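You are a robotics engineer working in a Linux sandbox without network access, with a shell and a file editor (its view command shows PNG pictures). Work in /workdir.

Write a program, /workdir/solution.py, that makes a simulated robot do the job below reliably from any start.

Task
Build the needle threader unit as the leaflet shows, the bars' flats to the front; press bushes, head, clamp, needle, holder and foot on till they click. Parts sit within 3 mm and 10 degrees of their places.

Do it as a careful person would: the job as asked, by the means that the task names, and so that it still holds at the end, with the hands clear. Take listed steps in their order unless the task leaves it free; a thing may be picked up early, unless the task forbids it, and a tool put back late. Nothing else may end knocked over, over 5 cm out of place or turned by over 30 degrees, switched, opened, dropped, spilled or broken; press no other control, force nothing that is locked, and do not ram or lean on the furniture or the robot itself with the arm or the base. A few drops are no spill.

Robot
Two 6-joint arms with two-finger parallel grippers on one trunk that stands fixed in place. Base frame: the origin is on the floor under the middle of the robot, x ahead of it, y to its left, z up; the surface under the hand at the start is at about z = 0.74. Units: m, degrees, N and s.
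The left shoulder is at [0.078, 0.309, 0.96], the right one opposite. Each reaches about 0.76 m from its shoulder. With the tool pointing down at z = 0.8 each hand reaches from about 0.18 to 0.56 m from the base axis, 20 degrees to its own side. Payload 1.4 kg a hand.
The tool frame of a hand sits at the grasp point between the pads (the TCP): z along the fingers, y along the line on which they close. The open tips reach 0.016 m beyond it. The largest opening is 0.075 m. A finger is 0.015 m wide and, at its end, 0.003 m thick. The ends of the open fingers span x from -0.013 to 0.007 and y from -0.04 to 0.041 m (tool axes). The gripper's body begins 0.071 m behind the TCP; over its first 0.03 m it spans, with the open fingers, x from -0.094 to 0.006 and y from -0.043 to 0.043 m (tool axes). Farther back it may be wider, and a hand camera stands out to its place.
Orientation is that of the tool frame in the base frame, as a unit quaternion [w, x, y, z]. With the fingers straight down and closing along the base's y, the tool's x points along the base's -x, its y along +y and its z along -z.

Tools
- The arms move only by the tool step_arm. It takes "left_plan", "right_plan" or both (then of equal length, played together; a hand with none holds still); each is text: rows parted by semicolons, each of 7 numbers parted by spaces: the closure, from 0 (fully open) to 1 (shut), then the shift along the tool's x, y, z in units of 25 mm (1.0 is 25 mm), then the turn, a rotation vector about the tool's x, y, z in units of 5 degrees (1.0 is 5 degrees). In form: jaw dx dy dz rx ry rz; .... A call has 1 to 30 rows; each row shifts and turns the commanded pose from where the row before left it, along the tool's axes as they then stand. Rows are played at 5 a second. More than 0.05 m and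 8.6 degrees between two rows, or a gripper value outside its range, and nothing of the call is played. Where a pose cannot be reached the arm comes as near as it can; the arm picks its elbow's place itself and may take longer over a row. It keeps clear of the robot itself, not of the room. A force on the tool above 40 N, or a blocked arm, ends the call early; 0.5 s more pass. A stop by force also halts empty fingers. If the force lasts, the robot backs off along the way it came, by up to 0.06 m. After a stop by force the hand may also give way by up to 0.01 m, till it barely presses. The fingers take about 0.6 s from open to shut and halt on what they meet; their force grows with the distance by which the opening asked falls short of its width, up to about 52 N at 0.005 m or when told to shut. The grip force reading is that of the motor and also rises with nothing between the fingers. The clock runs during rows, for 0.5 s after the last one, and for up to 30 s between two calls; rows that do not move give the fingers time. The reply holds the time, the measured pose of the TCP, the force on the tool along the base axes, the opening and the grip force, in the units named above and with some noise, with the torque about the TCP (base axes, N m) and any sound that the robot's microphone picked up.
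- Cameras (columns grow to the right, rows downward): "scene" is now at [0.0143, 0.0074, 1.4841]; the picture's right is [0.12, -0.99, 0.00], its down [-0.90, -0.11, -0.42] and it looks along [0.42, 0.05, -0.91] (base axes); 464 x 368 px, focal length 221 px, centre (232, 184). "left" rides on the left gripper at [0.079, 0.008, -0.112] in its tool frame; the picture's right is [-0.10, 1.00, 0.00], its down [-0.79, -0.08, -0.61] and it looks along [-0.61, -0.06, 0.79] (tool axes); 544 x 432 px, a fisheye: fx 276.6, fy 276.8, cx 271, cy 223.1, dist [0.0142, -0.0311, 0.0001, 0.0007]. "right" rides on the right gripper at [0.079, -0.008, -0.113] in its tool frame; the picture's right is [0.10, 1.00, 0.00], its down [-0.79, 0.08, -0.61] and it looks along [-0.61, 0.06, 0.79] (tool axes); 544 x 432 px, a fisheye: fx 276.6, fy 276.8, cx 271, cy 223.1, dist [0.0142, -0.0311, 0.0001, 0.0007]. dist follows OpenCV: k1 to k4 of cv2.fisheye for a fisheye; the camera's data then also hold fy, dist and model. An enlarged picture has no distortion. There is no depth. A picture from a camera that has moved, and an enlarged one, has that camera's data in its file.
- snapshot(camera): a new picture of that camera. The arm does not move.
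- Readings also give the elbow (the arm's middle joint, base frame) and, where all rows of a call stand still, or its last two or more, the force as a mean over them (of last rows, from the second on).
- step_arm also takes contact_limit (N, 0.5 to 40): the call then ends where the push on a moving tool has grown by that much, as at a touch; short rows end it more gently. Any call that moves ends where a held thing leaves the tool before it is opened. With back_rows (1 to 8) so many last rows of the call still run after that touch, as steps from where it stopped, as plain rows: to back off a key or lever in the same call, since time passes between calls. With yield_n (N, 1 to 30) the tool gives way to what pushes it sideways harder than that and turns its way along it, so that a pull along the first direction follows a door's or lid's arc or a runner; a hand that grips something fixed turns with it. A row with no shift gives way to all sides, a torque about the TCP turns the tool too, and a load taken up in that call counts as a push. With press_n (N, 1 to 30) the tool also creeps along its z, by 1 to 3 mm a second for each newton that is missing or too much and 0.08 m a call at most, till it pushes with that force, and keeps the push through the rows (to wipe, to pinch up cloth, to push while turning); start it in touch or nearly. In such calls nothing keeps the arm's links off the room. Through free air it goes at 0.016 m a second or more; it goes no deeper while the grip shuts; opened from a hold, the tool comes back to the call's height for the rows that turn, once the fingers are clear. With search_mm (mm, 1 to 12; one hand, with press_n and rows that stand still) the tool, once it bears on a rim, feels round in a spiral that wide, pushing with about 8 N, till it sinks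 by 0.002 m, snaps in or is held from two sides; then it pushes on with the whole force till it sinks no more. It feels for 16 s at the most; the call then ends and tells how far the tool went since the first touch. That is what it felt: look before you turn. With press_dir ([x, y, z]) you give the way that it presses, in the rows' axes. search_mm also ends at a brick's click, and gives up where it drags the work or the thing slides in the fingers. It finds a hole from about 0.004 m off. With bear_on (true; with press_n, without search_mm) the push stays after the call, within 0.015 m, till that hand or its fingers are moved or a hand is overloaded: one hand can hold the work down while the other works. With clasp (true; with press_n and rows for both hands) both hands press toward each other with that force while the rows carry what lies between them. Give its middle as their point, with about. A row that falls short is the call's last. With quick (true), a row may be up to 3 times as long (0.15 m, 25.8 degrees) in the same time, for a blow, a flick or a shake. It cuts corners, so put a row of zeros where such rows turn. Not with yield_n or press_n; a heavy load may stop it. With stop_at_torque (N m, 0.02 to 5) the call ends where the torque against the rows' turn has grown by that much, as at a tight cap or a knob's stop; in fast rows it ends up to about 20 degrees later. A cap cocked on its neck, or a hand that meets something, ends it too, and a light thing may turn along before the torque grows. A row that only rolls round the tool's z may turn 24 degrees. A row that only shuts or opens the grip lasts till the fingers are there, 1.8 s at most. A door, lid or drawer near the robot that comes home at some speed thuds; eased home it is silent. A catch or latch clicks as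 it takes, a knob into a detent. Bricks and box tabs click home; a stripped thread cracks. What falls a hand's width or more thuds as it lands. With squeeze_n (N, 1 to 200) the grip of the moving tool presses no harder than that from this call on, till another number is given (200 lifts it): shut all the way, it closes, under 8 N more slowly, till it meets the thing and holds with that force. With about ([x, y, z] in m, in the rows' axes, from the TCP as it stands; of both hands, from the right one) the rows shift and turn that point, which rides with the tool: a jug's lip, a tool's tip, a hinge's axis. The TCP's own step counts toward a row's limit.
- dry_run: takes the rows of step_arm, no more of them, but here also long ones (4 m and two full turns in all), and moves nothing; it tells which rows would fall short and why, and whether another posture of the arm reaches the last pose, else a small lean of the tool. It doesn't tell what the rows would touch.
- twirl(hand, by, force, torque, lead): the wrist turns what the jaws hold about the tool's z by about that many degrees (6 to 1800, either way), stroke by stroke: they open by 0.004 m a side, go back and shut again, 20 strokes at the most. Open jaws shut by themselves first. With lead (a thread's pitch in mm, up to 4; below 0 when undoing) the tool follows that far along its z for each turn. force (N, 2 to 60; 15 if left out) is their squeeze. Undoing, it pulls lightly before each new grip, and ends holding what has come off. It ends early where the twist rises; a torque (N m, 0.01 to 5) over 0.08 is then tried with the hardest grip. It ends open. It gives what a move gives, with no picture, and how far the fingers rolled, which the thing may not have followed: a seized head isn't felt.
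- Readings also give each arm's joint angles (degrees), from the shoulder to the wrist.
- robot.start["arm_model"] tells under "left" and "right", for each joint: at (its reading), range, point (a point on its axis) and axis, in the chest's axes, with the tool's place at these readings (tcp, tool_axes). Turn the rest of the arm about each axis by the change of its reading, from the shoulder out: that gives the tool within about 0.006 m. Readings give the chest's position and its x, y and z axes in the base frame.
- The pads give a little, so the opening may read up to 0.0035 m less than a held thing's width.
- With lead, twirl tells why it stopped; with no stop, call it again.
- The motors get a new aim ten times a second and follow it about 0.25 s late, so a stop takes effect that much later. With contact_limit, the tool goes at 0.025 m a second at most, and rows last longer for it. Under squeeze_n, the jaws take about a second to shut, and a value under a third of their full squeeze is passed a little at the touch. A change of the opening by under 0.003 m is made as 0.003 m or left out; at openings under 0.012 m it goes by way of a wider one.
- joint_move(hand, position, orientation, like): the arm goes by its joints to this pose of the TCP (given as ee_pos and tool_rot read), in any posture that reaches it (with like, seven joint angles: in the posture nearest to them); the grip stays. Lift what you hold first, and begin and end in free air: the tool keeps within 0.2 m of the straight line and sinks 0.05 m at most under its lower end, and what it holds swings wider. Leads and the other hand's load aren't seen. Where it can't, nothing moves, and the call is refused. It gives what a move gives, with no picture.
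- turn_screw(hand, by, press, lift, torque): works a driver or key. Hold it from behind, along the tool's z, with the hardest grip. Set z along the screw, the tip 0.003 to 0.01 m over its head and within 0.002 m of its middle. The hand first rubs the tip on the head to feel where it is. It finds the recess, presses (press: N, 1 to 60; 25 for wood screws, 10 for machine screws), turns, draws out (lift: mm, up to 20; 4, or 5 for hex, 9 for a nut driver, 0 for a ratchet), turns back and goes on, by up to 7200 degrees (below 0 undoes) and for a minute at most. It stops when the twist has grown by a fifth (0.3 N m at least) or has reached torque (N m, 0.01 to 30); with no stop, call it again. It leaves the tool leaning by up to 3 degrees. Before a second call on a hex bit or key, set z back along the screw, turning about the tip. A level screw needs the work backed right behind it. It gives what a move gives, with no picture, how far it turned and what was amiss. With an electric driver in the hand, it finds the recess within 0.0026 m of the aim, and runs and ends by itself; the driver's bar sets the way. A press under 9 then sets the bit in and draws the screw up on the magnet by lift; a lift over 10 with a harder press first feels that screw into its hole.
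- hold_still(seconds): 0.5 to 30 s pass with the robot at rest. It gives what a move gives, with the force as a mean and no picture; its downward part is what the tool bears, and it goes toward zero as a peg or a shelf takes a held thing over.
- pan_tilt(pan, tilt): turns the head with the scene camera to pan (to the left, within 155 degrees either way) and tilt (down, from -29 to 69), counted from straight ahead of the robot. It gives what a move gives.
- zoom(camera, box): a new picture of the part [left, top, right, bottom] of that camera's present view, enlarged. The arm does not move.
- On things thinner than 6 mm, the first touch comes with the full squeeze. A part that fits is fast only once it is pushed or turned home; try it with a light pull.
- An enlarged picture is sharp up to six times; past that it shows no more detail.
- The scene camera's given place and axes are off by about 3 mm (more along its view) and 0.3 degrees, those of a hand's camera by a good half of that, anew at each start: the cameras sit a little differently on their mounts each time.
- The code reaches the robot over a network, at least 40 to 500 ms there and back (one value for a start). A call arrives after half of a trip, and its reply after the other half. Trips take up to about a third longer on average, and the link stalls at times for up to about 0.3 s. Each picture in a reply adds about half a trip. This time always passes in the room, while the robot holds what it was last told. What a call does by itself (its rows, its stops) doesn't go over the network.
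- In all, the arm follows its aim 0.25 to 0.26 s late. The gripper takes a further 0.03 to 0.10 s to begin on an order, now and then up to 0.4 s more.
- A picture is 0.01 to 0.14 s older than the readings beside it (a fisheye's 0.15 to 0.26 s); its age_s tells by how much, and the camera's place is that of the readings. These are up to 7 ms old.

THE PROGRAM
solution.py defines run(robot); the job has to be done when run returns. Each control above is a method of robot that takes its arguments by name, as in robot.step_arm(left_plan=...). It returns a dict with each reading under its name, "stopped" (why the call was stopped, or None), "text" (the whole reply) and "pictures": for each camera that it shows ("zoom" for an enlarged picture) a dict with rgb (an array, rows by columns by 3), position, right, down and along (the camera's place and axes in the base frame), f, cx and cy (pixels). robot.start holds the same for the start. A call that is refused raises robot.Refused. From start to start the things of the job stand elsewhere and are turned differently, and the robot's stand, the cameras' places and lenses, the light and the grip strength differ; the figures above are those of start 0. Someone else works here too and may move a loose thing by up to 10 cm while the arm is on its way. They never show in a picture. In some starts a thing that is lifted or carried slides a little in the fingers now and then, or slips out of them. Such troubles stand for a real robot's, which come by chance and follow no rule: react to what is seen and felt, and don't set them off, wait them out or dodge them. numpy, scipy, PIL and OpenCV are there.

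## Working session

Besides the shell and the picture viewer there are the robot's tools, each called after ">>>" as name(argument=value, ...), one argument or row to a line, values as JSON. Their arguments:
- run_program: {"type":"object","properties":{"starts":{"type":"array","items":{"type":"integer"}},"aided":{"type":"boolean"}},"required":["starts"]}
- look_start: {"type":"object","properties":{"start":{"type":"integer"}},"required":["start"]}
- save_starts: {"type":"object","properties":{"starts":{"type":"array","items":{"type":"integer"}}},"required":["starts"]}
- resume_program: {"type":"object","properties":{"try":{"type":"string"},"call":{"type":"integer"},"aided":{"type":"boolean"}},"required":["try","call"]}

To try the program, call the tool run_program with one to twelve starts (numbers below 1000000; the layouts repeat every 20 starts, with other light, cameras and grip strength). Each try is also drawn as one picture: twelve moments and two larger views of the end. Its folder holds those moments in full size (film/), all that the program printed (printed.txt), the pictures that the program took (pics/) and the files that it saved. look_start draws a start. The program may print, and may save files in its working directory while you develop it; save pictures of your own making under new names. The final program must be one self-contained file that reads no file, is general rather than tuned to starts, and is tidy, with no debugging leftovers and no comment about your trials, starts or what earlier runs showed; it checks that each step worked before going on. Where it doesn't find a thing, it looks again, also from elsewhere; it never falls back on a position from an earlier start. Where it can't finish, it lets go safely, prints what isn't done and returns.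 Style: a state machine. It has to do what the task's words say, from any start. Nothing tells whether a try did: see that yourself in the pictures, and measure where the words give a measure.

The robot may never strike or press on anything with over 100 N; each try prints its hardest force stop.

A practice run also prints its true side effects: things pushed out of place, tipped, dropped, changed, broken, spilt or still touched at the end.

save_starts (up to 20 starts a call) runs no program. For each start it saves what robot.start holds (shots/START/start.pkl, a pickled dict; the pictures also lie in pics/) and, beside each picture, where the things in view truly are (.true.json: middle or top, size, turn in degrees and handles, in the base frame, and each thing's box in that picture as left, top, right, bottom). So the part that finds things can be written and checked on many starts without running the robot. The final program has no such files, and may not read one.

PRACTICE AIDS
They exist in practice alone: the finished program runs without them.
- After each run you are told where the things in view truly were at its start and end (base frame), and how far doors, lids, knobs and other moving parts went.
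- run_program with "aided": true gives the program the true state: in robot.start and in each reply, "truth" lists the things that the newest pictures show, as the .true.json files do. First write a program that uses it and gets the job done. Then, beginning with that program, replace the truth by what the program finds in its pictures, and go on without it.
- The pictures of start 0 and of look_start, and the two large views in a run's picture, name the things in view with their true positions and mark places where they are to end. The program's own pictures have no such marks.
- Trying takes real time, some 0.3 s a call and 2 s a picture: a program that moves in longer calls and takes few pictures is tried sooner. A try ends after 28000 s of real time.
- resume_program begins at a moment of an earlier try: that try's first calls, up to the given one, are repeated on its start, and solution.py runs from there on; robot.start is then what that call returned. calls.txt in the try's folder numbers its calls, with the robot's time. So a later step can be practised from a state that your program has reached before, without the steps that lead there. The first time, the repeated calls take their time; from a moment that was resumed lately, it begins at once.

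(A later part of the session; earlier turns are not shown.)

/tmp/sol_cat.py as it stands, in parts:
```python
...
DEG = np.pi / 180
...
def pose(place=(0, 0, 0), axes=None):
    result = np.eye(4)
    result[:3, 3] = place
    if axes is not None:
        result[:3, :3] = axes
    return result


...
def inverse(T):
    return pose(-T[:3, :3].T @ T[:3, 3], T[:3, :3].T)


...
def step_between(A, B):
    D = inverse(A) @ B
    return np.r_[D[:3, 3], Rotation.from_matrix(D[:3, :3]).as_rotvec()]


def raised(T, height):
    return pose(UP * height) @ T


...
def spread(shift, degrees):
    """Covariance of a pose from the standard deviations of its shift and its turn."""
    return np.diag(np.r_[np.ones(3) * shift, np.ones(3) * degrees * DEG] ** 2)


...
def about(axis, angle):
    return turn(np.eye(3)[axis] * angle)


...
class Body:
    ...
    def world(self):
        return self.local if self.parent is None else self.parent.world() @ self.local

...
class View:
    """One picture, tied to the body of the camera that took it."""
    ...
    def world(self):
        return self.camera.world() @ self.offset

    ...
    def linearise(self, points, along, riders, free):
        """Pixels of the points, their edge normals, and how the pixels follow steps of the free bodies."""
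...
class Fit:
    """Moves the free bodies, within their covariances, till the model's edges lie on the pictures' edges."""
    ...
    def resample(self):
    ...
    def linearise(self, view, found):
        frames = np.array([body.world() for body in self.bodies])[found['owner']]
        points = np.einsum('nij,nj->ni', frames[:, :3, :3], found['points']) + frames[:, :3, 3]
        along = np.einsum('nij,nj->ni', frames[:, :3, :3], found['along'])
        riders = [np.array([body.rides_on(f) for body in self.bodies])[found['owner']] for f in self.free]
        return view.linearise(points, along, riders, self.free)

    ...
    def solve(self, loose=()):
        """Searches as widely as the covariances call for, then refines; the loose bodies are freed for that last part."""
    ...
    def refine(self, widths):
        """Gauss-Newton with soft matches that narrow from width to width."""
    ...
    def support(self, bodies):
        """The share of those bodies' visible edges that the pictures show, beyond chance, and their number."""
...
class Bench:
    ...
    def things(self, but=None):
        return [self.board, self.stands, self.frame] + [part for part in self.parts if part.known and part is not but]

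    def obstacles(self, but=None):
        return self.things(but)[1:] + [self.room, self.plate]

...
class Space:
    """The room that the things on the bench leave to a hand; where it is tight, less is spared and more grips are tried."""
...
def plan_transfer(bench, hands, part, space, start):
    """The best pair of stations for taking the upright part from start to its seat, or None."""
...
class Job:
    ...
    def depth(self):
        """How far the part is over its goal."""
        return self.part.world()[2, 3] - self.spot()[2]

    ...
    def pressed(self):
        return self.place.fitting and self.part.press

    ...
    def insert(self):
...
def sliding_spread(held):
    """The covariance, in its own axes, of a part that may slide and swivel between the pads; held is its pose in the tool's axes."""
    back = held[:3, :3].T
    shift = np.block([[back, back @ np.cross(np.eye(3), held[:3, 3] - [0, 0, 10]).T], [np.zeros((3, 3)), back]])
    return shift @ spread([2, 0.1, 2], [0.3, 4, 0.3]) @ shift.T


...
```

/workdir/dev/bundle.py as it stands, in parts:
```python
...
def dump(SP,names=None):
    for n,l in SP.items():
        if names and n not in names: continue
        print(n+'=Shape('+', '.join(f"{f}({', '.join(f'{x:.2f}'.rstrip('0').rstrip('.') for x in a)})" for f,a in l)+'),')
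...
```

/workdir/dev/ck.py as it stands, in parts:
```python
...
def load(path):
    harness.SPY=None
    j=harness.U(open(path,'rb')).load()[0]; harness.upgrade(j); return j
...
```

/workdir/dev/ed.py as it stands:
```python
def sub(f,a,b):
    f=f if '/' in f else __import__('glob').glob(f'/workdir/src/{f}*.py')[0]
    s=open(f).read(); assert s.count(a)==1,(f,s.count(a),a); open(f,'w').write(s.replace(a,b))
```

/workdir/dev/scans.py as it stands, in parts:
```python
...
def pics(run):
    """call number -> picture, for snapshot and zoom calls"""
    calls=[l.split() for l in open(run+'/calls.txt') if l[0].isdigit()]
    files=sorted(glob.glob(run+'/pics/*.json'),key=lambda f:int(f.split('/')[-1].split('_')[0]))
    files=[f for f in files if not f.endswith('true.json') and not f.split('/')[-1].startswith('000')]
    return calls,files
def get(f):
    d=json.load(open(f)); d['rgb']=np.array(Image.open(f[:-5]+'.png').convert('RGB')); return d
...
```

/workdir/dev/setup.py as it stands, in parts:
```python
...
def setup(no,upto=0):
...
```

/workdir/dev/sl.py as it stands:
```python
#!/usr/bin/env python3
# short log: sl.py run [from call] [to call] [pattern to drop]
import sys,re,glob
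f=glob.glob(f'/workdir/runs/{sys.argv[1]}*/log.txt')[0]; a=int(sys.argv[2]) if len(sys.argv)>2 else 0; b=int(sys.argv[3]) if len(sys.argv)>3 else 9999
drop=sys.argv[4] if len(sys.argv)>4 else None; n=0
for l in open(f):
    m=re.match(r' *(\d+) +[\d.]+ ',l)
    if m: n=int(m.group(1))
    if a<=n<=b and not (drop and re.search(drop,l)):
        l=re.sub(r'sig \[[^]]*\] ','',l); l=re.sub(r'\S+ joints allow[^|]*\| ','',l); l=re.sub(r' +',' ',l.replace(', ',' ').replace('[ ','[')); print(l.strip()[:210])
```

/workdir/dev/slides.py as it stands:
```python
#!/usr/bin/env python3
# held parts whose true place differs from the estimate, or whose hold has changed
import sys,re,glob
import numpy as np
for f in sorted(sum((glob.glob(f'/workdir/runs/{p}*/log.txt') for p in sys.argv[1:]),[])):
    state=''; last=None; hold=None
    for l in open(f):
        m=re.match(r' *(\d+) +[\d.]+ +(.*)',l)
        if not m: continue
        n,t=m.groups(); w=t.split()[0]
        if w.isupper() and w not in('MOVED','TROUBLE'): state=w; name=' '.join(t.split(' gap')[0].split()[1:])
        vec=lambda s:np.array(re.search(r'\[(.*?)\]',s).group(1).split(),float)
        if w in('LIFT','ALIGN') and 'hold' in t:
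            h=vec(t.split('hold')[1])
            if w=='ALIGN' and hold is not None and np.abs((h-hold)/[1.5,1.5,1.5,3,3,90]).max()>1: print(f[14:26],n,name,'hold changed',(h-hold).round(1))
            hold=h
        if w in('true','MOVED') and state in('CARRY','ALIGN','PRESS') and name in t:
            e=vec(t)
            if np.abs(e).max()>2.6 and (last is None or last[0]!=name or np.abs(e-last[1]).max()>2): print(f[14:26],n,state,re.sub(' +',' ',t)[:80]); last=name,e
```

View /tmp/a.png

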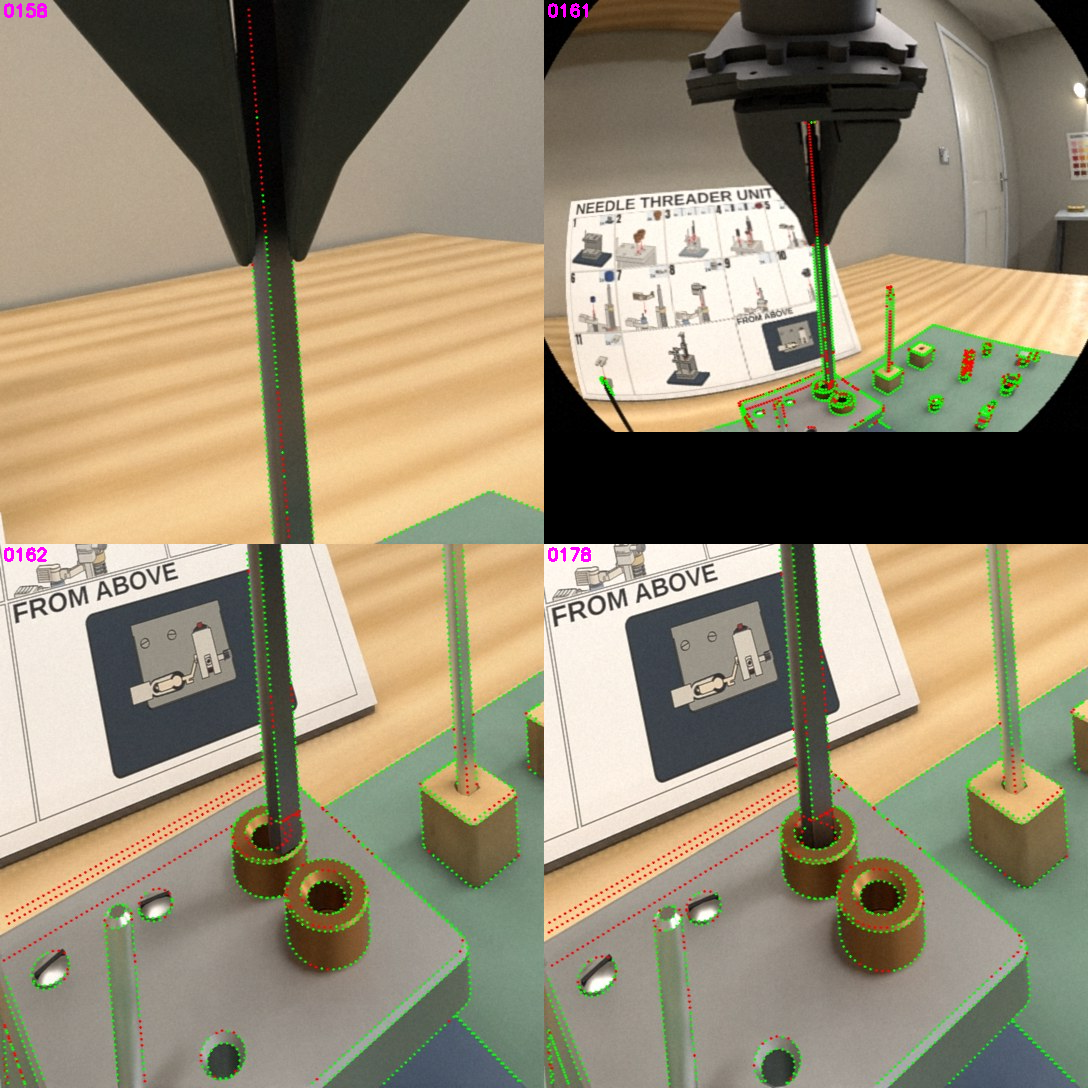

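```bash
cd /workdir; sed -i "s/h=vec(t.split('hold')\[1\])/h=vec(t.split(' hold [')[-1].join('[ '))/" dev/slides.py; python3 dev/slides.py 028 029 030 031 | cut -c1-120;  python3 dev/sl.py 031_start215 165 255 'nudge|alt|real|settle|fit' | cut -c1-140
```

```text
028_start100 58 CARRY true rear bush [ 6.2 -2.8 1. ] yaw 227/15 tilt 0/0 
028_start101 361 CARRY true return spring [ 0.9 0. -2.9] yaw -90/-89 tilt 0/1 
028_start102 66 CARRY true rear bush [-3.9 -1.5 -2.3] yaw 9/-30 tilt 0/0 
028_start103 53 CARRY true rear bush [ 0.1 2.3 -3.7] yaw 142/89 tilt 0/0 
028_start104 53 CARRY true rear bush [-4.4 1.8 1. ] yaw -30/30 tilt 0/0 
028_start104 68 ALIGN true rear bush [-3.1 1.9 3.1] yaw -30/30 tilt 1/1 
028_start104 106 CARRY true front bush [-3.9 1.5 2.2] yaw -85/-15 tilt 1/1 
028_start104 144 CARRY true presser bar [-4.4 2.3 2.3] yaw -1/0 tilt 1/1 
028_start104 251 ALIGN true presser bar [-2.2 3.6 6.5] yaw 0/-1 tilt 2/1 
028_start104 285 ALIGN true presser bar [-5. 1.4 4.1] yaw 3/2 tilt 1/1 
028_start104 366 CARRY true needle bar [-2.6 1.5 3.6] yaw 0/-1 tilt 1/0 
028_start104 422 CARRY true shaft [-4. 1.6 2.5] yaw 0/-1 tilt 1/1 
028_start104 472 CARRY true presser spring [-3.8 2.4 2.9] yaw 45/45 tilt 1/0 
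028_start104 518 CARRY true return spring [-4.4 1.3 3.2] yaw -90/-90 tilt 1/0 
028_start104 565 CARRY true oil ring [-4.5 2.2 3.3] yaw 44/45 tilt 1/1 
028_start104 597 CARRY true lever [-4.4 1.8 3.4] yaw 0/-1 tilt 0/0 
028_start104 634 CARRY true presser collar [-4. 2.2 3.2] yaw 30/30 tilt 0/0 
028_start104 688 CARRY true stop collar [-4.1 1.4 3.1] yaw -45/-45 tilt 1/0 
028_start104 724 CARRY true head [-4. 1.6 2.6] yaw 0/-0 tilt 0/0 
028_start104 782 CARRY MOVED clamp [-3.8 1.7 0.3] yaw 1/-0 tilt 1/0 [497. 86. 930.]
028_start104 783 CARRY MOVED clamp [-3.6 2. 3.3] yaw 1/0 tilt 1/1 [497. 86. 930.]
028_start104 783 clamp hold changed [-0.3 -0.1 -2.8 -0.7  0.9  0.4]
028_start105 52 CARRY true rear bush [-2.9 0.7 4.1] yaw 116/45 tilt 1/1 
028_start107 53 CARRY true rear bush [-1.1 -6.8 1.3] yaw 251/15 tilt 0/0 
028_start109 52 CARRY true rear bush [3. 1.7 1.9] yaw 173/-30 tilt 0/0 
028_start110 55 CARRY true rear bush [ 1.1 -0.5 4.6] yaw 28/0 tilt 0/0 
028_start110 114 CARRY true front bush [ 1.4 -0.1 4.3] yaw 87/-30 tilt 1/1 
028_start110 299 CARRY true presser bar [0.1 0.4 4.2] yaw 1/1 tilt 1/1 
028_start110 378 CARRY true needle bar [1.6 0.4 4.2] yaw 0/-1 tilt 1/0 
028_start110 411 CARRY true shaft [1.6 0.7 4. ] yaw -1/-0 tilt 1/1 
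028_start110 465 CARRY true presser spring [0.2 0.1 3.7] yaw 47/45 tilt 0/0 
028_start110 498 CARRY true return spring [ 0.4 -0.2 3.6] yaw 270/-90 tilt 0/0 
028_start110 546 CARRY true oil ring [1.4 1. 5.5] yaw -14/-15 tilt 0/0 
028_start110 582 CARRY true lever [ 1.1 -0.1 4.9] yaw 0/-0 tilt 0/0 
028_start110 626 CARRY true presser collar [1.2 0.6 5.3] yaw 16/15 tilt 0/0 
028_start110 658 CARRY true stop collar [0.8 0.4 4.5] yaw -45/-45 tilt 0/0 
028_start110 695 CARRY true head [0.6 0.5 3.8] yaw 1/0 tilt 2/1 
028_start110 758 CARRY true clamp [ 1.2 -0.4 4.2] yaw 0/0 tilt 1/0 
028_start110 791 CARRY true needle [0.9 0.8 4.8] yaw -2/0 tilt 1/0 
028_start110 825 CARRY true holder [1. 0.1 4.3] yaw 0/0 tilt 0/0 
028_start110 882 CARRY true foot [0.6 0.5 4.2] yaw 0/1 tilt 1/1 
028_start111 54 CARRY true rear bush [1.1 0.9 4.3] yaw 118/45 tilt 0/0 
030_start105 185 rear bush hold changed [ 0.2  0.6  0.1  3.1 -0.4 -0. ]
031_start204 161 CARRY MOVED presser bar [-1. 0.2 -7.8] yaw -1/0 tilt 1/1 [511. 93. 940.]
031_start204 525 CARRY true presser bar [-4. 2.3 -8.1] yaw 0/1 tilt 3/1 
031_start204 1433 CARRY MOVED needle [-120.6 -129.7 -183.1] yaw -3/1 tilt 28/0 [378. -35. 770.]
031_start207 568 CARRY true holder [-0.2 0.1 -2.8] yaw 0/0 tilt 2/1 
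031_start207 569 holder hold changed [ 0.4 -0.1 -2.6 -0.  -1.6  0.1]
166 274.1 ALIGN needle bar gap 5.6 off [-0.63 1.27 89.51] tilt [-0.02 -0.07] yaw 0.3 hold [0.18 0.08 0.35 0.18 -0.27 0.15]
167 277.1 slide 6 miss [0.1 0.89 -0.53 0.13 -0. -0.01] F [0.4 0.9 0.6] gap 5.6
174 284.7 ENGAGE needle bar gap 5.6 off [0.36 0.77 80.85] tilt [0.39 -0.2 ] yaw -0.9
175 286.1 push depth 76.9 xy [-0.2 -0.4] tilt [0.8 0.3] M [0.01 0.02 -0.01] F [-1.2 -2.1 0.6]
176 287.5 push depth 76.2 xy [0.3 -0.9] tilt [0.8 0.3] M [-0.07 0.02 0.01] F [-0.7 -1.6 1.5]
177 288.9 push depth 71.5 xy [-0.8 0.2] tilt [1.1 0.7] M [0.01 0.01 0. ] F [-0.4 -1.8 0.6]
177 288.9 INSERT needle bar gap 5.6 off [-0.78 0.17 71.54] tilt [1.14 0.73] yaw -0.8
178 291.7 slide 15 miss [-0.88 0.71 1.41 0.29 -0.26 0.05] F [0. 1.2 0.3] gap 5.6
179 294.5 slide 15 miss [-0.25 0.53 0.73 0.26 -0.3 0.01] F [0.2 -0.9 -0.3] gap 5.6
180 297.3 slide 15 miss [0.78 -0.41 -0.61 0.25 -0.26 -0.18] F [0.6 0.1 1.3] gap 5.6
181 300.2 slide 15 miss [0.4 0.71 0.25 0.18 -0.25 -0.03] F [-0.6 0.1 0.8] gap 5.6
182 302.6 slide 11 miss [1.03 -0.11 -8.66 0.19 0.11 -0.12] F [-3.1 -1.5 7.6] gap 5.6
186 309.9 wiggle 0.5 depth 7.2 -> 7.2 [0.3 -0.43 0.06] F [-3.6 -3.8 4.3]
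187 313.1 wiggle 1.2 depth 7.2 -> 7.1 [-0.08 0.32 -0.15] F [-2.8 -3.3 5.6]
188 316.3 wiggle 2 depth 7.1 -> 7.2 [-0.07 -0.04 0.15] F [-4.4 -3.9 4.2]
188 316.3 BACK_OFF needle bar gap 5.6 off [-1.21 -0.23 7.24] tilt [-0.12 0.41] yaw 0.1
188 316.3 LIFT needle bar gap 5.6 off [-1.21 -0.23 7.24] tilt [-0.12 0.41] yaw 0.1 hold [0.21 0.03 0.36 0.16 -0.32 0.13]
189 322.4 slide 86 miss [-2.03 -1.13 0.85 0.05 -0.02 0. ] F [0.1 0.5 -0.7] gap 5.6
189 322.4 CARRY needle bar gap 5.6 off [0.78 0.8 92.14] tilt [-0.1 0.46] yaw 0.1
192 324.2 ALIGN needle bar gap 5.6 off [-1.72 2.6 91.11] tilt [0.58 0.07] yaw 0.5 hold [0.27 0.11 0.41 0.21 -0.23 0.12]
193 327.1 slide 8 miss [0.99 -1.28 -0.78 0.01 0.05 -0.2 ] F [-1. -0.1 -0.2] gap 5.6
196 330.0 ENGAGE needle bar gap 5.6 off [0.86 0.95 83.02] tilt [-0.23 0.23] yaw -0.4
197 331.4 push depth 73.7 xy [-0.7 -0.3] tilt [0.6 1.2] M [0.04 0.02 0.01] F [-1. -1.4 -0.6]
197 331.4 INSERT needle bar gap 5.6 off [-0.68 -0.28 73.68] tilt [0.62 1.21] yaw -0.3
198 334.2 slide 15 miss [-0.01 -0.5 1.53 0.71 -0.09 -0.16] F [0.7 0.8 0.1] gap 5.6
199 337.0 slide 15 miss [0.69 -0.04 1.31 0.56 -0.13 -0.17] F [0.3 0.5 0. ] gap 5.6
200 339.8 slide 15 miss [0.62 -0.1 0.31 0.6 -0.09 -0.14] F [-0.5 0. 0.5] gap 5.6
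201 342.6 slide 15 miss [0.73 0.19 0.68 0.67 -0.29 -0.04] F [0.5 0.9 0.9] gap 5.6
202 345.0 slide 11 miss [0.41 0.48 -9.02 0.56 -0.15 -0.07] F [-4.2 -2.2 9.4] gap 5.6
206 352.4 wiggle 0.5 depth 7.8 -> 7.7 [0.45 -0.38 -0.02] F [-4.1 -5. 3.7]
207 355.6 wiggle 1.2 depth 7.7 -> 7.7 [-0.18 0.32 -0.06] F [-3. -3.3 3.2]
208 358.8 wiggle 2 depth 7.7 -> 7.8 [0.41 -0.42 0.05] F [-3.5 -4.5 4.3]
208 358.8 BACK_OFF needle bar gap 5.6 off [-1.1 -1.07 7.75] tilt [0.19 0.77] yaw 0.1
208 358.8 LIFT needle bar gap 5.6 off [-1.1 -1.07 7.75] tilt [0.19 0.77] yaw 0.1 hold [0.28 0.05 0.43 0.18 -0.35 0.02]
209 364.8 slide 85 miss [-0.63 -1.48 1.04 0.29 -0.24 -0.19] F [-0.6 0.4 -1.7] gap 5.6
209 364.8 CARRY needle bar gap 5.6 off [-0.9 -0.09 91.94] tilt [0.42 1.05] yaw 0.3
212 366.6 ALIGN needle bar gap 5.6 off [-0.1 0.8 89.11] tilt [0.21 0.39] yaw -0.2 hold [0.34 0.11 0.49 0.35 -0.45 -0.26]
213 369.5 slide 6 miss [0.81 -1.61 -1.55 0.13 -0.07 -0.21] F [0.6 1. 0.7] gap 5.6
218 374.8 ENGAGE needle bar gap 5.6 off [0.69 0.89 82.3 ] tilt [0.14 0.64] yaw -0.1
219 376.2 push depth 74.8 xy [-1.2 -0.1] tilt [0.9 1.5] M [0.05 -0.04 0.05] F [0. -1.6 -0.7]
219 376.2 INSERT needle bar gap 5.6 off [-1.23 -0.12 74.76] tilt [0.86 1.51] yaw -0.1
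220 379.0 slide 15 miss [0.34 -0.6 0.58 0.55 0.03 -0.25] F [1.3 1.2 -0.9] gap 5.6
221 381.8 slide 15 miss [0.8 -0.81 1.83 0.47 -0. -0.19] F [0.5 0. 0.2] gap 5.6
222 384.6 slide 15 miss [0.68 -0.54 1.32 0.75 -0.22 -0.13] F [-0.2 0.1 -0.3] gap 5.6
223 387.4 slide 15 miss [0.59 -0.1 2.57 0.79 -0.37 -0.09] F [-0.8 -1.5 0.1] gap 5.6
224 389.8 slide 9 miss [0.83 -0.39 -8.55 0.55 0.02 -0.11] F [-3.7 -2.9 8.4] gap 5.6
228 397.2 wiggle 0.5 depth 7.3 -> 7.3 [0.3 -0.1 0.02] F [-4.7 -5.7 5.7]
229 400.4 wiggle 1.2 depth 7.3 -> 7.3 [0.18 -0.09 0.02] F [-4.1 -5.2 4.1]
230 403.6 wiggle 2 depth 7.3 -> 7.4 [-0.5 0.45 0.07] F [-4.1 -4.9 4.5]
230 403.6 BACK_OFF needle bar gap 5.6 off [-1.38 -0.53 7.42] tilt [-0.05 0.94] yaw 0.1
230 403.6 LIFT needle bar gap 5.6 off [-1.38 -0.53 7.42] tilt [-0.05 0.94] yaw 0.1 hold [0.37 0.09 0.48 0.18 -0.34 -0.01]
231 409.6 slide 86 miss [-2.2 -2.03 -1.06 0.01 -0.07 0.05] F [0.4 0.2 -1.5] gap 5.6
231 409.6 CARRY needle bar gap 5.6 off [0.7 1.47 94.05] tilt [0.02 0.95] yaw 0.0
234 411.4 ALIGN needle bar gap 5.6 off [0.87 3.73 91.07] tilt [-0.21 0.16] yaw 0.5 hold [0.45 0.14 0.53 0.18 -0.26 0.15]
235 414.6 slide 8 miss [-0.94 -2.47 -1.68 -0.09 0.53 -0.25] F [-0.5 0.5 0.6] gap 5.6
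245 425.9 ENGAGE needle bar gap 5.6 off [0.65 1.04 82.74] tilt [-0.85 0.82] yaw 0.1
246 427.3 push depth 70.7 xy [-0.8 -0.3] tilt [0.2 2. ] M [0. 0. 0.06] F [-0.1 -2.2 -1.2]
246 427.3 INSERT needle bar gap 5.6 off [-0.83 -0.26 70.67] tilt [0.16 2.04] yaw 0.2
247 430.1 slide 15 miss [0.18 0.18 0.38 0.58 0.32 0.12] F [0.3 -0.4 -0.1] gap 5.6
248 432.7 slide 15 miss [0.19 -0.51 3.24 0.82 -0.11 0.04] F [0.9 0.1 -0.2] gap 5.6
249 435.5 slide 15 miss [0.5 -0.05 3.34 0.59 -0.17 0.02] F [-0.7 0.2 -0.1] gap 5.6
250 438.3 slide 15 miss [0.33 -0.54 -4.43 0.75 -0.11 -0.09] F [-3.4 -2.7 7.1] gap 5.6
251 440.7 slide 9 miss [0.19 0.04 -1.39 0.52 0.06 -0.03] F [-4. -2.8 5.4] gap 5.6
251 440.7 RELEASE needle bar gap 5.6 off [-0.08 -0.96 0.38] tilt [-0.06 0.52] yaw 0.0
253 445.3 slide 35 miss [0.14 -4.05 -2.43 -0.25 0.62 -0.15] F [-0.1 -0.2 -0.7] gap 20.6
253 445.3 CHECK needle bar
254 445.3 CHOOSE needle bar
254 445.3 PLAN shaft
254 445.3 APPROACH shaft left (-8 35) (-8 35) at [423. 140. 755.]
```

```bash
cd /workdir; cat dev/ck.py dev/scans.py dev/ld.py; ls runs/031_start204/pics | sed -n '20,32p'; ls runs/031_start204/pics | wc -l; du -sh runs; df -h . | tail -1
```

```text
import sys; sys.path.insert(0,'/workdir/dev')
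import ld, harness
from ld import *
def load(path):
    harness.SPY=None
    j=harness.U(open(path,'rb')).load()[0]; harness.upgrade(j); return j
def worst(sp,h,T,op,held=None):
    pieces=[('f',f.shape,T@pose((0,s*op/2,0))) for f,s in zip(h.fingers,(1,-1))]+[('palm',h.tool.shape,T)]+([('held',held.shape,T@held.local)] if held else [])
    return min((round(float(bd.shape.gap(s,bk@pl,40))-(5 if n=='palm' else 0),1),n,bd.name) for n,s,pl in pieces for bd,bk in zip(sp.bodies,sp.frames))
# replays head-camera searches offline: scans.py RUNGLOB [edges]
import sys,re; sys.path.insert(0,'/workdir/dev')
import ld
from ld import *
from ck import load
def pics(run):
    """call number -> picture, for snapshot and zoom calls"""
    calls=[l.split() for l in open(run+'/calls.txt') if l[0].isdigit()]
    files=sorted(glob.glob(run+'/pics/*.json'),key=lambda f:int(f.split('/')[-1].split('_')[0]))
    files=[f for f in files if not f.endswith('true.json') and not f.split('/')[-1].startswith('000')]
    return calls,files
def get(f):
    d=json.load(open(f)); d['rgb']=np.array(Image.open(f[:-5]+'.png').convert('RGB')); return d
class Fake:
    def __init__(s,files): s.files=list(files)
    def pan_tilt(s,**k): pass
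    def snapshot(s,camera): return dict(pictures={camera:get(s.files.pop(0))})
    def zoom(s,camera,box): return dict(pictures=dict(zoom=get(s.files.pop(0))))
def episodes(run):
    calls,files=pics(run)
    shots=[int(c[0]) for c in calls if c[3] in('snapshot','zoom')]
    assert len(shots)==len(files),(len(shots),len(files))
    pans=[int(c[0]) for c in calls if c[3]=='pan_tilt']
    for ck in sorted(glob.glob(run+'/ck/*search*')):
        n=int(ck.split('/')[-1][:4]); p=[x for x in pans if n<x<n+5]
        if p:
            k=shots.index(p[0]+1); yield ck,files[k:k+7]
if __name__=='__main__':
  for run in sorted(glob.glob('/workdir/runs/'+sys.argv[1]+'*')):
    for ck,files in list(episodes(run))[:int(sys.argv[2]) if len(sys.argv)>2 else 1]:
        j=load(ck); b=j.bench; b.robot=Fake(files); part=j.part
        for t in b.parts:
            if t.shape is part.shape and not t.done: t.known=False
        views=b.overview([])
        if 'edges' in sys.argv:
            out=[]
            for a,c,nrm in (((-174,-280),(-174,280),(1,0)),((120,-280),(120,280),(1,0)),((-160,-306),(110,-306),(0,1)),((-160,296),(110,296),(0,1))):
                offs=np.arange(-16,16.1,.5); prof=0;cnt=0
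                for v in views:
                    P=np.c_[np.linspace(a,c,80),np.full(80,.2)][:,None]+offs[:,None]*np.r_[nrm,0]
                    u=v.project(carry(b.board.local,P)); ok=v.contains(u,1).all(1)
                    if ok.any():
                        im=cv2.remap(v.image,(u[ok]-.5).astype(np.float32),None,cv2.INTER_LINEAR); prof=prof+((im[...,1]-im[...,0])/(im[...,1]+im[...,0]+1)).sum(0)
                g=np.abs(np.diff(prof)) if np.ndim(prof) else [0]; out.append(np.dot(a,nrm)+offs[np.argmax(g)]+.25)
            print(run[-3:],out); continue
        M=b.match; Q=[]
        def m(*a):
            q=M(*a); Q.append((round(q,2),part.local[:3,3].round().astype(int).tolist(),int(tilt(part.local)))); return q
        b.match=m; t0=time.time(); b.scan(part,views,[])
        Q.sort(reverse=True); Q=[q for k,q in enumerate(Q) if all(np.linalg.norm(np.subtract(q[1],p[1]))>22 for p in Q[:k])]
        print(run[-3:],ck.split('/')[-1][:-4],'%.0fs'%(time.time()-t0),*[f'{q} {p[0]},{p[1]},{p[2]}/{t};' for q,p,t in Q[:5]])
import glob,pickle,json,time,sys
from PIL import Image, ImageDraw
SRC=''.join(open(f).read() for f in sorted(glob.glob('/workdir/src/s[0-9]*.py')))
open('/tmp/sol_cat.py','w').write(SRC)
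exec(compile(SRC,'/tmp/sol_cat.py','exec'))
np.set_printoptions(precision=2,suppress=True,linewidth=200)
def overlay(view,bodies,obst=None,scale=1,dot=0,col=None,gain=1):
    im=cv2.resize(np.clip(view.rgb*float(gain),0,255).astype(np.uint8),None,fx=scale,fy=scale,interpolation=cv2.INTER_CUBIC)
    s=view.samples(bodies,bodies if obst is None else obst)
    if len(s['owner']):
        u=view.project(s['points'])
        pl,st=view.edges_across(*view.linearise(s['points'],s['along'],[],[])[:2],4)
        hit=(st*(np.abs(pl)<1.25)).sum(1)>0.3
        for p,h in zip(u*scale-0.5,hit):
            c=col or ((0,255,0) if h else (255,0,0))
            if dot: cv2.circle(im,(int(p[0]*16),int(p[1]*16)),int(dot*16),c,-1,cv2.LINE_AA,4)
            else: im[int(round(p[1])),int(round(p[0]))]=c
    return im
def tile(ims,cols,path,labels=None):
    H=max(i.shape[0] for i in ims);W=max(i.shape[1] for i in ims)
    M=np.zeros((H*((len(ims)+cols-1)//cols),W*cols,3),np.uint8)
    for k,i in enumerate(ims):
        y,x=(k//cols)*H,(k%cols)*W; M[y:y+i.shape[0],x:x+i.shape[1]]=i
        cv2.putText(M,str(labels[k] if labels else k),(x+3,y+14),0,0.5,(255,0,255),1,cv2.LINE_AA)
    Image.fromarray(M).save(path)
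def kit_bodies(place,shapes=None):
    S=shapes or make_shapes(); kit=Body('kit',pose(place))
    return kit,[Body(n,pose(HOMES.get(n,(0,0,0))),kit,s) for n,s in S.items() if n in HOMES or n in('mat','frame','stands')]
def group_views(g,sel=None):
    C=camera_pose(g['pics'][0][1]); tool=Body('h',C@pose((0,0,130))); cam=Body('c',pose((0,0,-130)),tool); tool.cov=spread(6,3.5)
    return tool,cam,[View(c,cam,inverse(C)@camera_pose(c)) for n,c in g['pics']]
def tri(obs):
    A=0;b=0
    for v,u in obs:
        d=v.rays(np.array([u],float))[0]; M=np.eye(3)-np.outer(d,d); A=A+M; b=b+M@v.world()[:3,3]
    X=np.linalg.solve(A,b); return X,max(np.linalg.norm(v.project(X)-u) for v,u in obs)
def tool_pose(st,side):
    q=st[side+'_tool_rot']; return pose(np.array(st[side+'_ee_pos'])*1000,Rotation.from_quat([*q[1:],q[0]]).as_matrix())
022_zoom.png
026_zoom.json
026_zoom.png
030_right.json
030_right.png
032_right.json
032_right.png
036_scene.json
036_scene.png
037_zoom.json
037_zoom.png
038_zoom.json
038_zoom.png
522
3.1G	runs
/dev/vda        252G  4.9G   77G   6% /
```

```bash
cd /workdir; python3 - <<'EOF'
import sys; sys.path.insert(0,'dev')
from ed import sub
sub('s4','''    def support(self, bodies):
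        """The share of those bodies' visible edges that the pictures show, beyond chance, and their number."""
        hits, chance, count = 0.0, 0.0, 0
        for view, found in self.sets:
            mine = np.array([body in bodies for body in self.bodies])[found['owner']]
            if mine.any():
                pixels, normals, _ = self.linearise(view, found)
                places''','''    def support(self, bodies, step=None):
        """The share of those bodies' visible edges that the pictures show, beyond chance, and their number.

        With a step of the free bodies, only the edges count that it would shift.
        """
        hits, chance, count = 0.0, 0.0, 0
        for view, found in self.sets:
            pixels, normals, rates = self.linearise(view, found)
            mine = np.array([body in bodies for body in self.bodies])[found['owner']]
            if step is not None:
                mine &= np.abs(np.einsum('ij,ij->i', normals, rates @ step)) > 2
            if mine.any():
                places''')
EOF
cat > dev/slidetest.py <<'EOF'
import sys,re; sys.path.insert(0,'/workdir/dev')
import ld
from ld import *
from ck import load
from scans import pics,get
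def cases(runs):
    for run in runs:
        calls,files=pics(run); shots=[int(c[0]) for c in calls if c[3] in('snapshot','zoom')]
        seen=set()
        for ck in sorted(glob.glob(run+'/ck/*_align_*')):
            n=int(ck.split('/')[-1][:4]); name=ck.split('_align_')[1]
            if n in shots and name not in seen: seen.add(name); yield ck,files[shots.index(n)],files[shots.index(n)-1]
out=[]
for ck,f,fw in cases(sorted(sum((glob.glob(f'/workdir/runs/031_start{p}') for p in sys.argv[2:]),[]))):
    j=load(ck); h,part=j.hand,j.part; view=View(get(f),h.camera); true=part.local; W=part.world()
    obst=j.bench.things()+h.screens
    for d,a in ((0,0),(2.5,0),(7,0),(3,4)):
        tip=pose([0,0,10]); start=tip@pose((0,0,0),about(1,a*DEG))@inverse(tip)@inverse(h.tool.local)@raised(W,d) if d else true
        part.local,part.cov=start,j.hold[1]
        steady=Fit([view],[part],obst,[part]); steady.solve(); A=part.local; sa=steady.support([part])
        part.local,part.cov=start,j.hold[1]+sliding_spread(start)+spread([0,0,float(sys.argv[1])],0)
        other=Fit([view],[part],obst,[part]); other.solve(); other.resample(); B=part.local; sb=other.support([part])
        step=step_between(A,B); tb=other.support([part],step); part.local=A; ta=steady.support([part],step)
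        err=lambda T:np.linalg.norm((T-true)[:3,3])
        out.append(dict(ck=ck[18:],name=part.name,d=d,a=a,ea=err(A),eb=err(B),sa=sa,sb=sb,ta=ta,tb=tb,drop=-step[2]))
pickle.dump(out,open('/tmp/slide_%s_%s.pkl'%(sys.argv[1],sys.argv[2]),'wb'))
EOF
(OMP_NUM_THREADS=1 timeout 560 python3 dev/slidetest.py 3.5 200 203 204 206 207 &  OMP_NUM_THREADS=1 timeout 560 python3 dev/slidetest.py 3.5 208 213 215 218 219; wait); ls /tmp/slide_*
```

```text
/tmp/slide_3.5_200.pkl
/tmp/slide_3.5_208.pkl
```

```bash
cd /workdir; cat > dev/slideeval.py <<'EOF'
import pickle,glob,sys,numpy as np
R=sum((pickle.load(open(f,'rb')) for f in glob.glob(f'/tmp/slide_{sys.argv[1]}_*.pkl')),[])
old=lambda r:r['sb'][0]>r['sa'][0]+0.1+6/(r['sa'][1]+1)
def new(k,c): return lambda r:r['tb'][0]>r['ta'][0]+k+c/(min(r['ta'][1],r['tb'][1])+1)
rules={'old':old,'.1/3':new(.1,3),'.15/3':new(.15,3),'.15/6':new(.15,6),'.2/2':new(.2,2),'best':lambda r:r['eb']<r['ea']}
slid=lambda r:'204' in r['ck'] and r['name']=='presser bar'
for nm,rule in rules.items():
    print(nm,*[f"{d}: {sum((r['eb'] if rule(r) else r['ea'])>1.2 for r in R if r['d']==d and not slid(r))}/{sum(r['d']==d for r in R)}" for d in (0,2.5,7,3)])
rule=rules[sys.argv[2]]
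import collections
print(collections.Counter((r['name'],r['d']) for r in R if (r['eb'] if rule(r) else r['ea'])>1.2))
for r in R:
    if slid(r) and r['d']==0 or (r['eb'] if rule(r) else r['ea'])>1.2 and (r['d']==0 or len(sys.argv)>3 and r['name'] in sys.argv[3:] and r['d']==7): print(r['ck'][:8],r['name'],r['d'],'e %.1f %.1f drop %.1f'%(r['ea'],r['eb'],r['drop']),*['%.2f/%d'%r[k] for k in('sa','sb','ta','tb')])
EOF
python3 dev/slideeval.py 3.5 .15/3 "presser bar" "needle bar" shaft needle
```

```text
old 0: 1/157 2.5: 61/157 7: 58/157 3: 53/157
.1/3 0: 1/157 2.5: 48/157 7: 50/157 3: 42/157
.15/3 0: 1/157 2.5: 52/157 7: 52/157 3: 46/157
.15/6 0: 0/157 2.5: 60/157 7: 58/157 3: 52/157
.2/2 0: 1/157 2.5: 53/157 7: 51/157 3: 46/157
best 0: 0/157 2.5: 27/157 7: 45/157 3: 33/157
Counter({('needle bar', 7): 10, ('needle bar', 3): 10, ('shaft', 7): 10, ('presser spring', 7): 10, ('needle bar', 2.5): 9, ('return spring', 2.5): 9, ('return spring', 3): 9, ('needle', 7): 9, ('needle', 3): 9, ('needle', 2.5): 8, ('shaft', 3): 7, ('shaft', 2.5): 6, ('return spring', 7): 5, ('presser spring', 2.5): 5, ('presser spring', 3): 5, ('presser collar', 2.5): 5, ('presser bar', 7): 3, ('foot', 2.5): 3, ('presser bar', 2.5): 3, ('presser collar', 7): 3, ('head', 2.5): 2, ('head', 7): 2, ('head', 3): 2, ('holder', 2.5): 2, ('presser collar', 3): 2, ('needle bar', 0): 1, ('stop collar', 2.5): 1, ('stop collar', 7): 1, ('stop collar', 3): 1, ('presser bar', 0): 1, ('presser bar', 3): 1, ('foot', 3): 1})
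start208 presser bar 7 e 7.0 0.1 drop 7.0 0.88/151 0.93/167 0.14/11 0.61/8
start208 needle bar 0 e 0.0 1.7 drop 1.6 0.66/118 0.65/123 -0.06/8 0.57/7
start208 needle bar 7 e 7.0 2.2 drop 7.2 0.68/106 0.67/124 0.01/8 0.59/8
start208 shaft 7 e 7.0 1.8 drop 5.8 0.85/142 0.90/162 0.12/5 0.98/5
start208 needle 7 e 6.9 0.1 drop 6.9 0.52/8 0.72/20 0.14/3 0.55/5
start213 needle bar 7 e 7.0 5.8 drop 2.9 0.80/133 0.89/149 0.11/7 0.78/7
start213 shaft 7 e 7.0 2.9 drop 4.7 0.50/146 0.57/162 0.17/5 0.99/5
start213 needle 7 e 7.0 2.8 drop 9.7 0.56/11 0.74/32 0.13/4 0.37/6
start215 needle bar 7 e 7.0 6.7 drop 2.3 0.86/128 0.89/148 0.06/7 0.82/10
start215 shaft 7 e 7.0 6.4 drop 0.8 0.69/148 0.68/146 0.02/4 0.11/4
start215 needle 7 e 7.0 6.4 drop 0.7 -0.09/1 0.94/3 -0.09/1 0.94/3
start218 needle bar 7 e 6.9 2.0 drop 5.6 0.67/110 0.70/123 0.02/12 0.37/8
start218 shaft 7 e 7.1 4.3 drop 3.8 0.84/148 0.95/165 0.20/5 0.99/5
start218 needle 7 e 7.0 1.4 drop 5.7 0.37/12 0.53/18 -0.12/4 0.11/4
start219 needle bar 7 e 7.0 3.1 drop 4.9 0.75/122 0.82/135 0.03/10 0.73/7
start219 shaft 7 e 7.0 3.6 drop 4.3 0.91/150 0.93/166 0.14/5 0.98/5
start219 needle 7 e 7.0 9.3 drop -2.4 0.08/7 0.80/1 -0.09/4 0.80/1
start200 needle bar 7 e 7.0 5.1 drop 3.4 0.89/127 0.94/147 0.01/6 0.70/10
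start200 shaft 7 e 7.0 3.7 drop 4.2 0.95/141 0.97/158 0.20/5 0.98/5
start200 needle 7 e 7.0 1.3 drop 6.1 0.55/20 0.78/30 -0.00/5 0.40/4
start203 presser bar 7 e 7.0 1.4 drop 5.9 0.83/123 0.88/134 0.12/7 0.92/7
start203 needle bar 7 e 6.9 5.3 drop 3.2 0.89/134 0.95/156 0.17/7 0.60/11
start203 shaft 7 e 7.0 7.8 drop -0.6 0.73/134 0.74/130 0.08/9 0.13/8
start203 needle 7 e 7.0 2.0 drop 5.6 0.50/21 0.70/38 -0.03/6 0.30/8
start204 presser bar 0 e 0.0 7.5 drop 7.4 0.75/146 0.78/161 0.07/12 0.61/12
start204 presser bar 7 e 7.0 6.6 drop 13.5 0.70/130 0.79/163 0.08/12 0.61/12
start204 needle bar 7 e 7.0 1.2 drop 6.2 0.77/104 0.80/120 -0.03/8 0.40/8
start204 shaft 7 e 7.0 1.3 drop 6.1 0.67/134 0.70/148 0.17/5 0.95/5
start206 needle bar 7 e 6.9 3.3 drop 4.6 0.80/132 0.84/150 0.09/7 0.62/7
start206 shaft 7 e 7.0 3.6 drop 4.3 0.92/143 0.97/158 0.27/5 0.99/5
start206 needle 7 e 7.0 1.2 drop 6.1 0.31/6 0.57/18 -0.11/2 0.59/3
start207 needle bar 7 e 7.0 9.0 drop 0.5 0.62/131 0.90/150 0.12/7 0.77/7
start207 shaft 7 e 7.0 4.2 drop 3.9 0.92/150 0.97/168 0.28/5 0.99/5
start207 needle 7 e 7.0 9.8 drop -2.8 0.14/6 0.71/4 -0.05/3 0.71/4
```

```bash
cd /workdir; python3 - <<'EOF'
import sys; sys.path.insert(0,'dev')
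from ed import sub
sub('s8','''        steady, (support, count) = part.local, fit.support([part])
        part.local, part.cov = self.hold[0], self.hold[1] + sliding_spread(part.local)
        other = Fit(fit.views, [part], fit.obstacles, [part])
        other.solve()
        slid = other.support([part])[0]
        if slid > support + 0.1 + 6 / (count + 1):
            self.hold = part.local, other.cov + spread(0.3, 0.6)
            return slid
        part.local = steady
        return support
''','''        steady, other = part.local, Fit(fit.views, [part], fit.obstacles, [part])
        part.local, part.cov = self.hold[0], self.hold[1] + sliding_spread(steady)
        sliding = Fit(fit.views, [part], fit.obstacles, [part])
        sliding.solve()
        slid, step = part.local, step_between(steady, part.local)
        gained = sliding.support([part], step)
        part.local = steady
        lost = other.support([part], step)
        if gained[0] > lost[0] + 0.1 + 3 / (min(gained[1], lost[1]) + 1):
            part.local, self.hold = slid, (slid, sliding.cov + spread(0.3, 0.6))
            return sliding.support([part])[0]
        return other.support([part])[0]
''')
sub('s8',"[0.3, 4, 0.3]) @ shift.T","[0.3, 4, 0.3]) @ shift.T + spread([0, 0, 3.5], 0)")
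sub('s4',"""        self.refine([4, 3, 2, 1.5, 1, 1] if loose else [3, 2, 1.5, 1, 1])
""","""        self.refine([4, 3, 2, 1.5, 1, 1] if loose else [3, 2, 1.5, 1, 1])
""")
sub('s8','''                    return self.press if self.pressed() else self.back_off
        return self.press''','''                    return self.press if self.pressed() else self.release if self.depth() < self.place.gate - 8 else self.back_off
        return self.press''')
sub('s3',"(0, 0, 9.2), 2,","(0, 0, 10.4), 2,")
sub('s3',"(17, -12, 87), 'frame', 96, (0, 0, 10.6)","(17, -12, 87), 'frame', 96, (0, 0, 11.2)")
sub('s3',"(-2, -12, 87), 'frame', 96, (0, 0, 10.6)","(-2, -12, 87), 'frame', 96, (0, 0, 11.2)")
EOF
cat dev/setup.py dev/plantest.py
```

```text
import sys; sys.path.insert(0,'/workdir/dev')
from ld import *
from ck import worst
class R: pass
def setup(no,upto=0):
    r=R(); r.start=pickle.load(open(f'/workdir/shots/{no}/start.pkl','rb'))
    th=json.load(open(f'/workdir/shots/{no}/pics/000_scene.true.json'))['things']
    b=Bench(r); H=[Hand(r,'left'),Hand(r,'right')]
    sh=[t for t in th if t['name']=='threader shaft'][0]
    b.board.local=pose(np.r_[np.array(sh['centre'][:2])*1000-[70,135],753])
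    bs=[t for t in th if t['name']=='bronze bush']
    for p,t in zip(b.parts,bs):
        p.parent=None; p.local=pose(np.r_[np.array(t['centre'][:2])*1000,t['foot_top_z'][0]*1000+.2]); p.known=True
    for p in b.parts[:upto]: p.parent=b.frame; p.local=p.seat; p.done=True; p.known=True
    return b,H
import sys; sys.path.insert(0,'/workdir/dev')
from ld import *
class R: pass
import re
for no in map(int,sys.argv[1:]):
    r=R(); r.start=pickle.load(open(f'shots/{no}/start.pkl','rb'))
    th=json.load(open(f'shots/{no}/pics/000_scene.true.json'))['things']
    b=Bench(r); H=[Hand(r,'left'),Hand(r,'right')]
    sh=[t for t in th if t['name']=='threader shaft'][0]
    b.board.local=pose(np.r_[np.array(sh['centre'][:2])*1000-[70,135],753])
    bs=[t for t in th if t['name']=='bronze bush']
    for p,t in zip(b.parts,bs):
        p.parent=None; p.local=pose(np.r_[np.array(t['centre'][:2])*1000,t['foot_top_z'][0]*1000+.2]); p.known=True
    print('\nlayout',no,b.board.local[:3,3],[p.local[:3,3] for p in b.parts[:2]])
    for p in b.parts:
        t0=time.time(); pl=plan_move(b,H,p)
        if pl is None: print(' ',p.name,'NONE',end=';')
        else:
            a,c=pl; f=lambda T:(round(np.degrees(np.arctan2(-T[0,1],T[1,1]))),round(np.degrees(np.arccos(-T[2,2]))))
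            print(' ',''.join(w[:2] for w in p.name.split()),a.hand.name[0],f'{f(a.tool)[0]}>{f(c.tool)[0]}/{f(a.tool)[1]}','e%.0f,%.0f c%.0f'%(*[a.hand.errors.joints_for(s.tool)[2]/DEG for s in pl],a.cost+c.cost),end=';')
        p.parent=b.frame; p.local=p.seat; p.done=True
```

```bash
cd /workdir; cat > /tmp/n.py <<'EOF'
import sys; sys.path.insert(0,'/workdir/dev')
from setup import *
for no in map(int,sys.argv[1:]):
    b,H=setup(no,13); p=b.named['needle']; sp=Space(b.obstacles(p)); out=f'{no:2d} {b.board.local[:2,3].round()}'
    for ys in ((0,),(-8,8),(-16,16),(-24,24),(-32,32),(-60,60),(-75,75),(-90,90)):
        p.yaws=ys; pl=plan_transfer(b,H,p,sp,p.world())
        out+=f' |{ys[-1]}: '+('-' if pl is None else f'{pl[0].hand.name[0]}{round(np.degrees(np.arccos(-pl[0].tool[2,2])))} c{pl[0].cost+pl[1].cost:.0f}')
    print(out,flush=True)
EOF
(OMP_NUM_THREADS=1 python3 /tmp/n.py 0 1 2 3 4 5 6 7 8 9 > /tmp/o1 & OMP_NUM_THREADS=1 python3 /tmp/n.py 10 11 12 13 14 15 16 17 18 19 >/tmp/o2; wait); cat /tmp/o1 /tmp/o2
```

```text
 0 [350.   5.] |0: - |8: - |16: - |24: - |32: - |60: - |75: r20 c4 |90: r20 c5
 1 [400. 105.] |0: - |8: - |16: - |24: - |32: - |60: l25 c5 |75: l25 c4 |90: l25 c5
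 2 [450.  55.] |0: l25 c6 |8: l25 c6 |16: l25 c6 |24: l30 c5 |32: l30 c5 |60: l40 c5 |75: l30 c5 |90: l35 c7
 3 [350. -45.] |0: - |8: - |16: - |24: - |32: - |60: - |75: r16 c4 |90: r20 c5
 4 [500. 105.] |0: l30 c6 |8: l30 c5 |16: l30 c5 |24: l30 c5 |32: l30 c5 |60: l40 c5 |75: l35 c7 |90: l45 c9
 5 [400.   5.] |0: - |8: - |16: - |24: - |32: - |60: r25 c6 |75: r25 c5 |90: r30 c6
 6 [400. 105.] |0: - |8: - |16: - |24: - |32: - |60: l25 c5 |75: l25 c4 |90: l25 c5
 7 [450.   5.] |0: r25 c8 |8: r25 c7 |16: r30 c6 |24: r30 c5 |32: r30 c5 |60: r40 c5 |75: r35 c6 |90: l40 c7
 8 [500.   5.] |0: r40 c6 |8: r40 c6 |16: r40 c6 |24: r40 c5 |32: r40 c5 |60: r40 c6 |75: l45 c7 |90: l50 c10
 9 [350. -45.] |0: - |8: - |16: - |24: - |32: - |60: - |75: r16 c4 |90: r20 c5
10 [450. 105.] |0: l25 c5 |8: l25 c5 |16: l25 c5 |24: l25 c5 |32: l30 c5 |60: l40 c5 |75: l30 c5 |90: l30 c6
11 [350. 155.] |0: - |8: - |16: - |24: - |32: - |60: - |75: l16 c4 |90: l20 c4
12 [450.   5.] |0: r25 c8 |8: r25 c7 |16: r30 c6 |24: r30 c5 |32: r30 c5 |60: r40 c5 |75: r35 c6 |90: l40 c7
13 [350. 105.] |0: - |8: - |16: - |24: - |32: - |60: - |75: l16 c4 |90: l20 c4
14 [400. 155.] |0: - |8: - |16: - |24: - |32: - |60: l20 c5 |75: l20 c4 |90: l20 c5
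15 [350.   5.] |0: - |8: - |16: - |24: - |32: - |60: - |75: r20 c4 |90: r20 c5
16 [400. -45.] |0: - |8: - |16: - |24: - |32: - |60: r25 c5 |75: r25 c5 |90: r25 c5
17 [350. -45.] |0: - |8: - |16: - |24: - |32: - |60: - |75: r16 c4 |90: r20 c5
18 [500. 105.] |0: l30 c6 |8: l30 c5 |16: l30 c5 |24: l30 c5 |32: l30 c5 |60: l40 c5 |75: l35 c7 |90: l45 c9
19 [500. 155.] |0: l30 c5 |8: l30 c5 |16: l30 c5 |24: l30 c5 |32: l30 c5 |60: l40 c5 |75: l35 c6 |90: l40 c9
```

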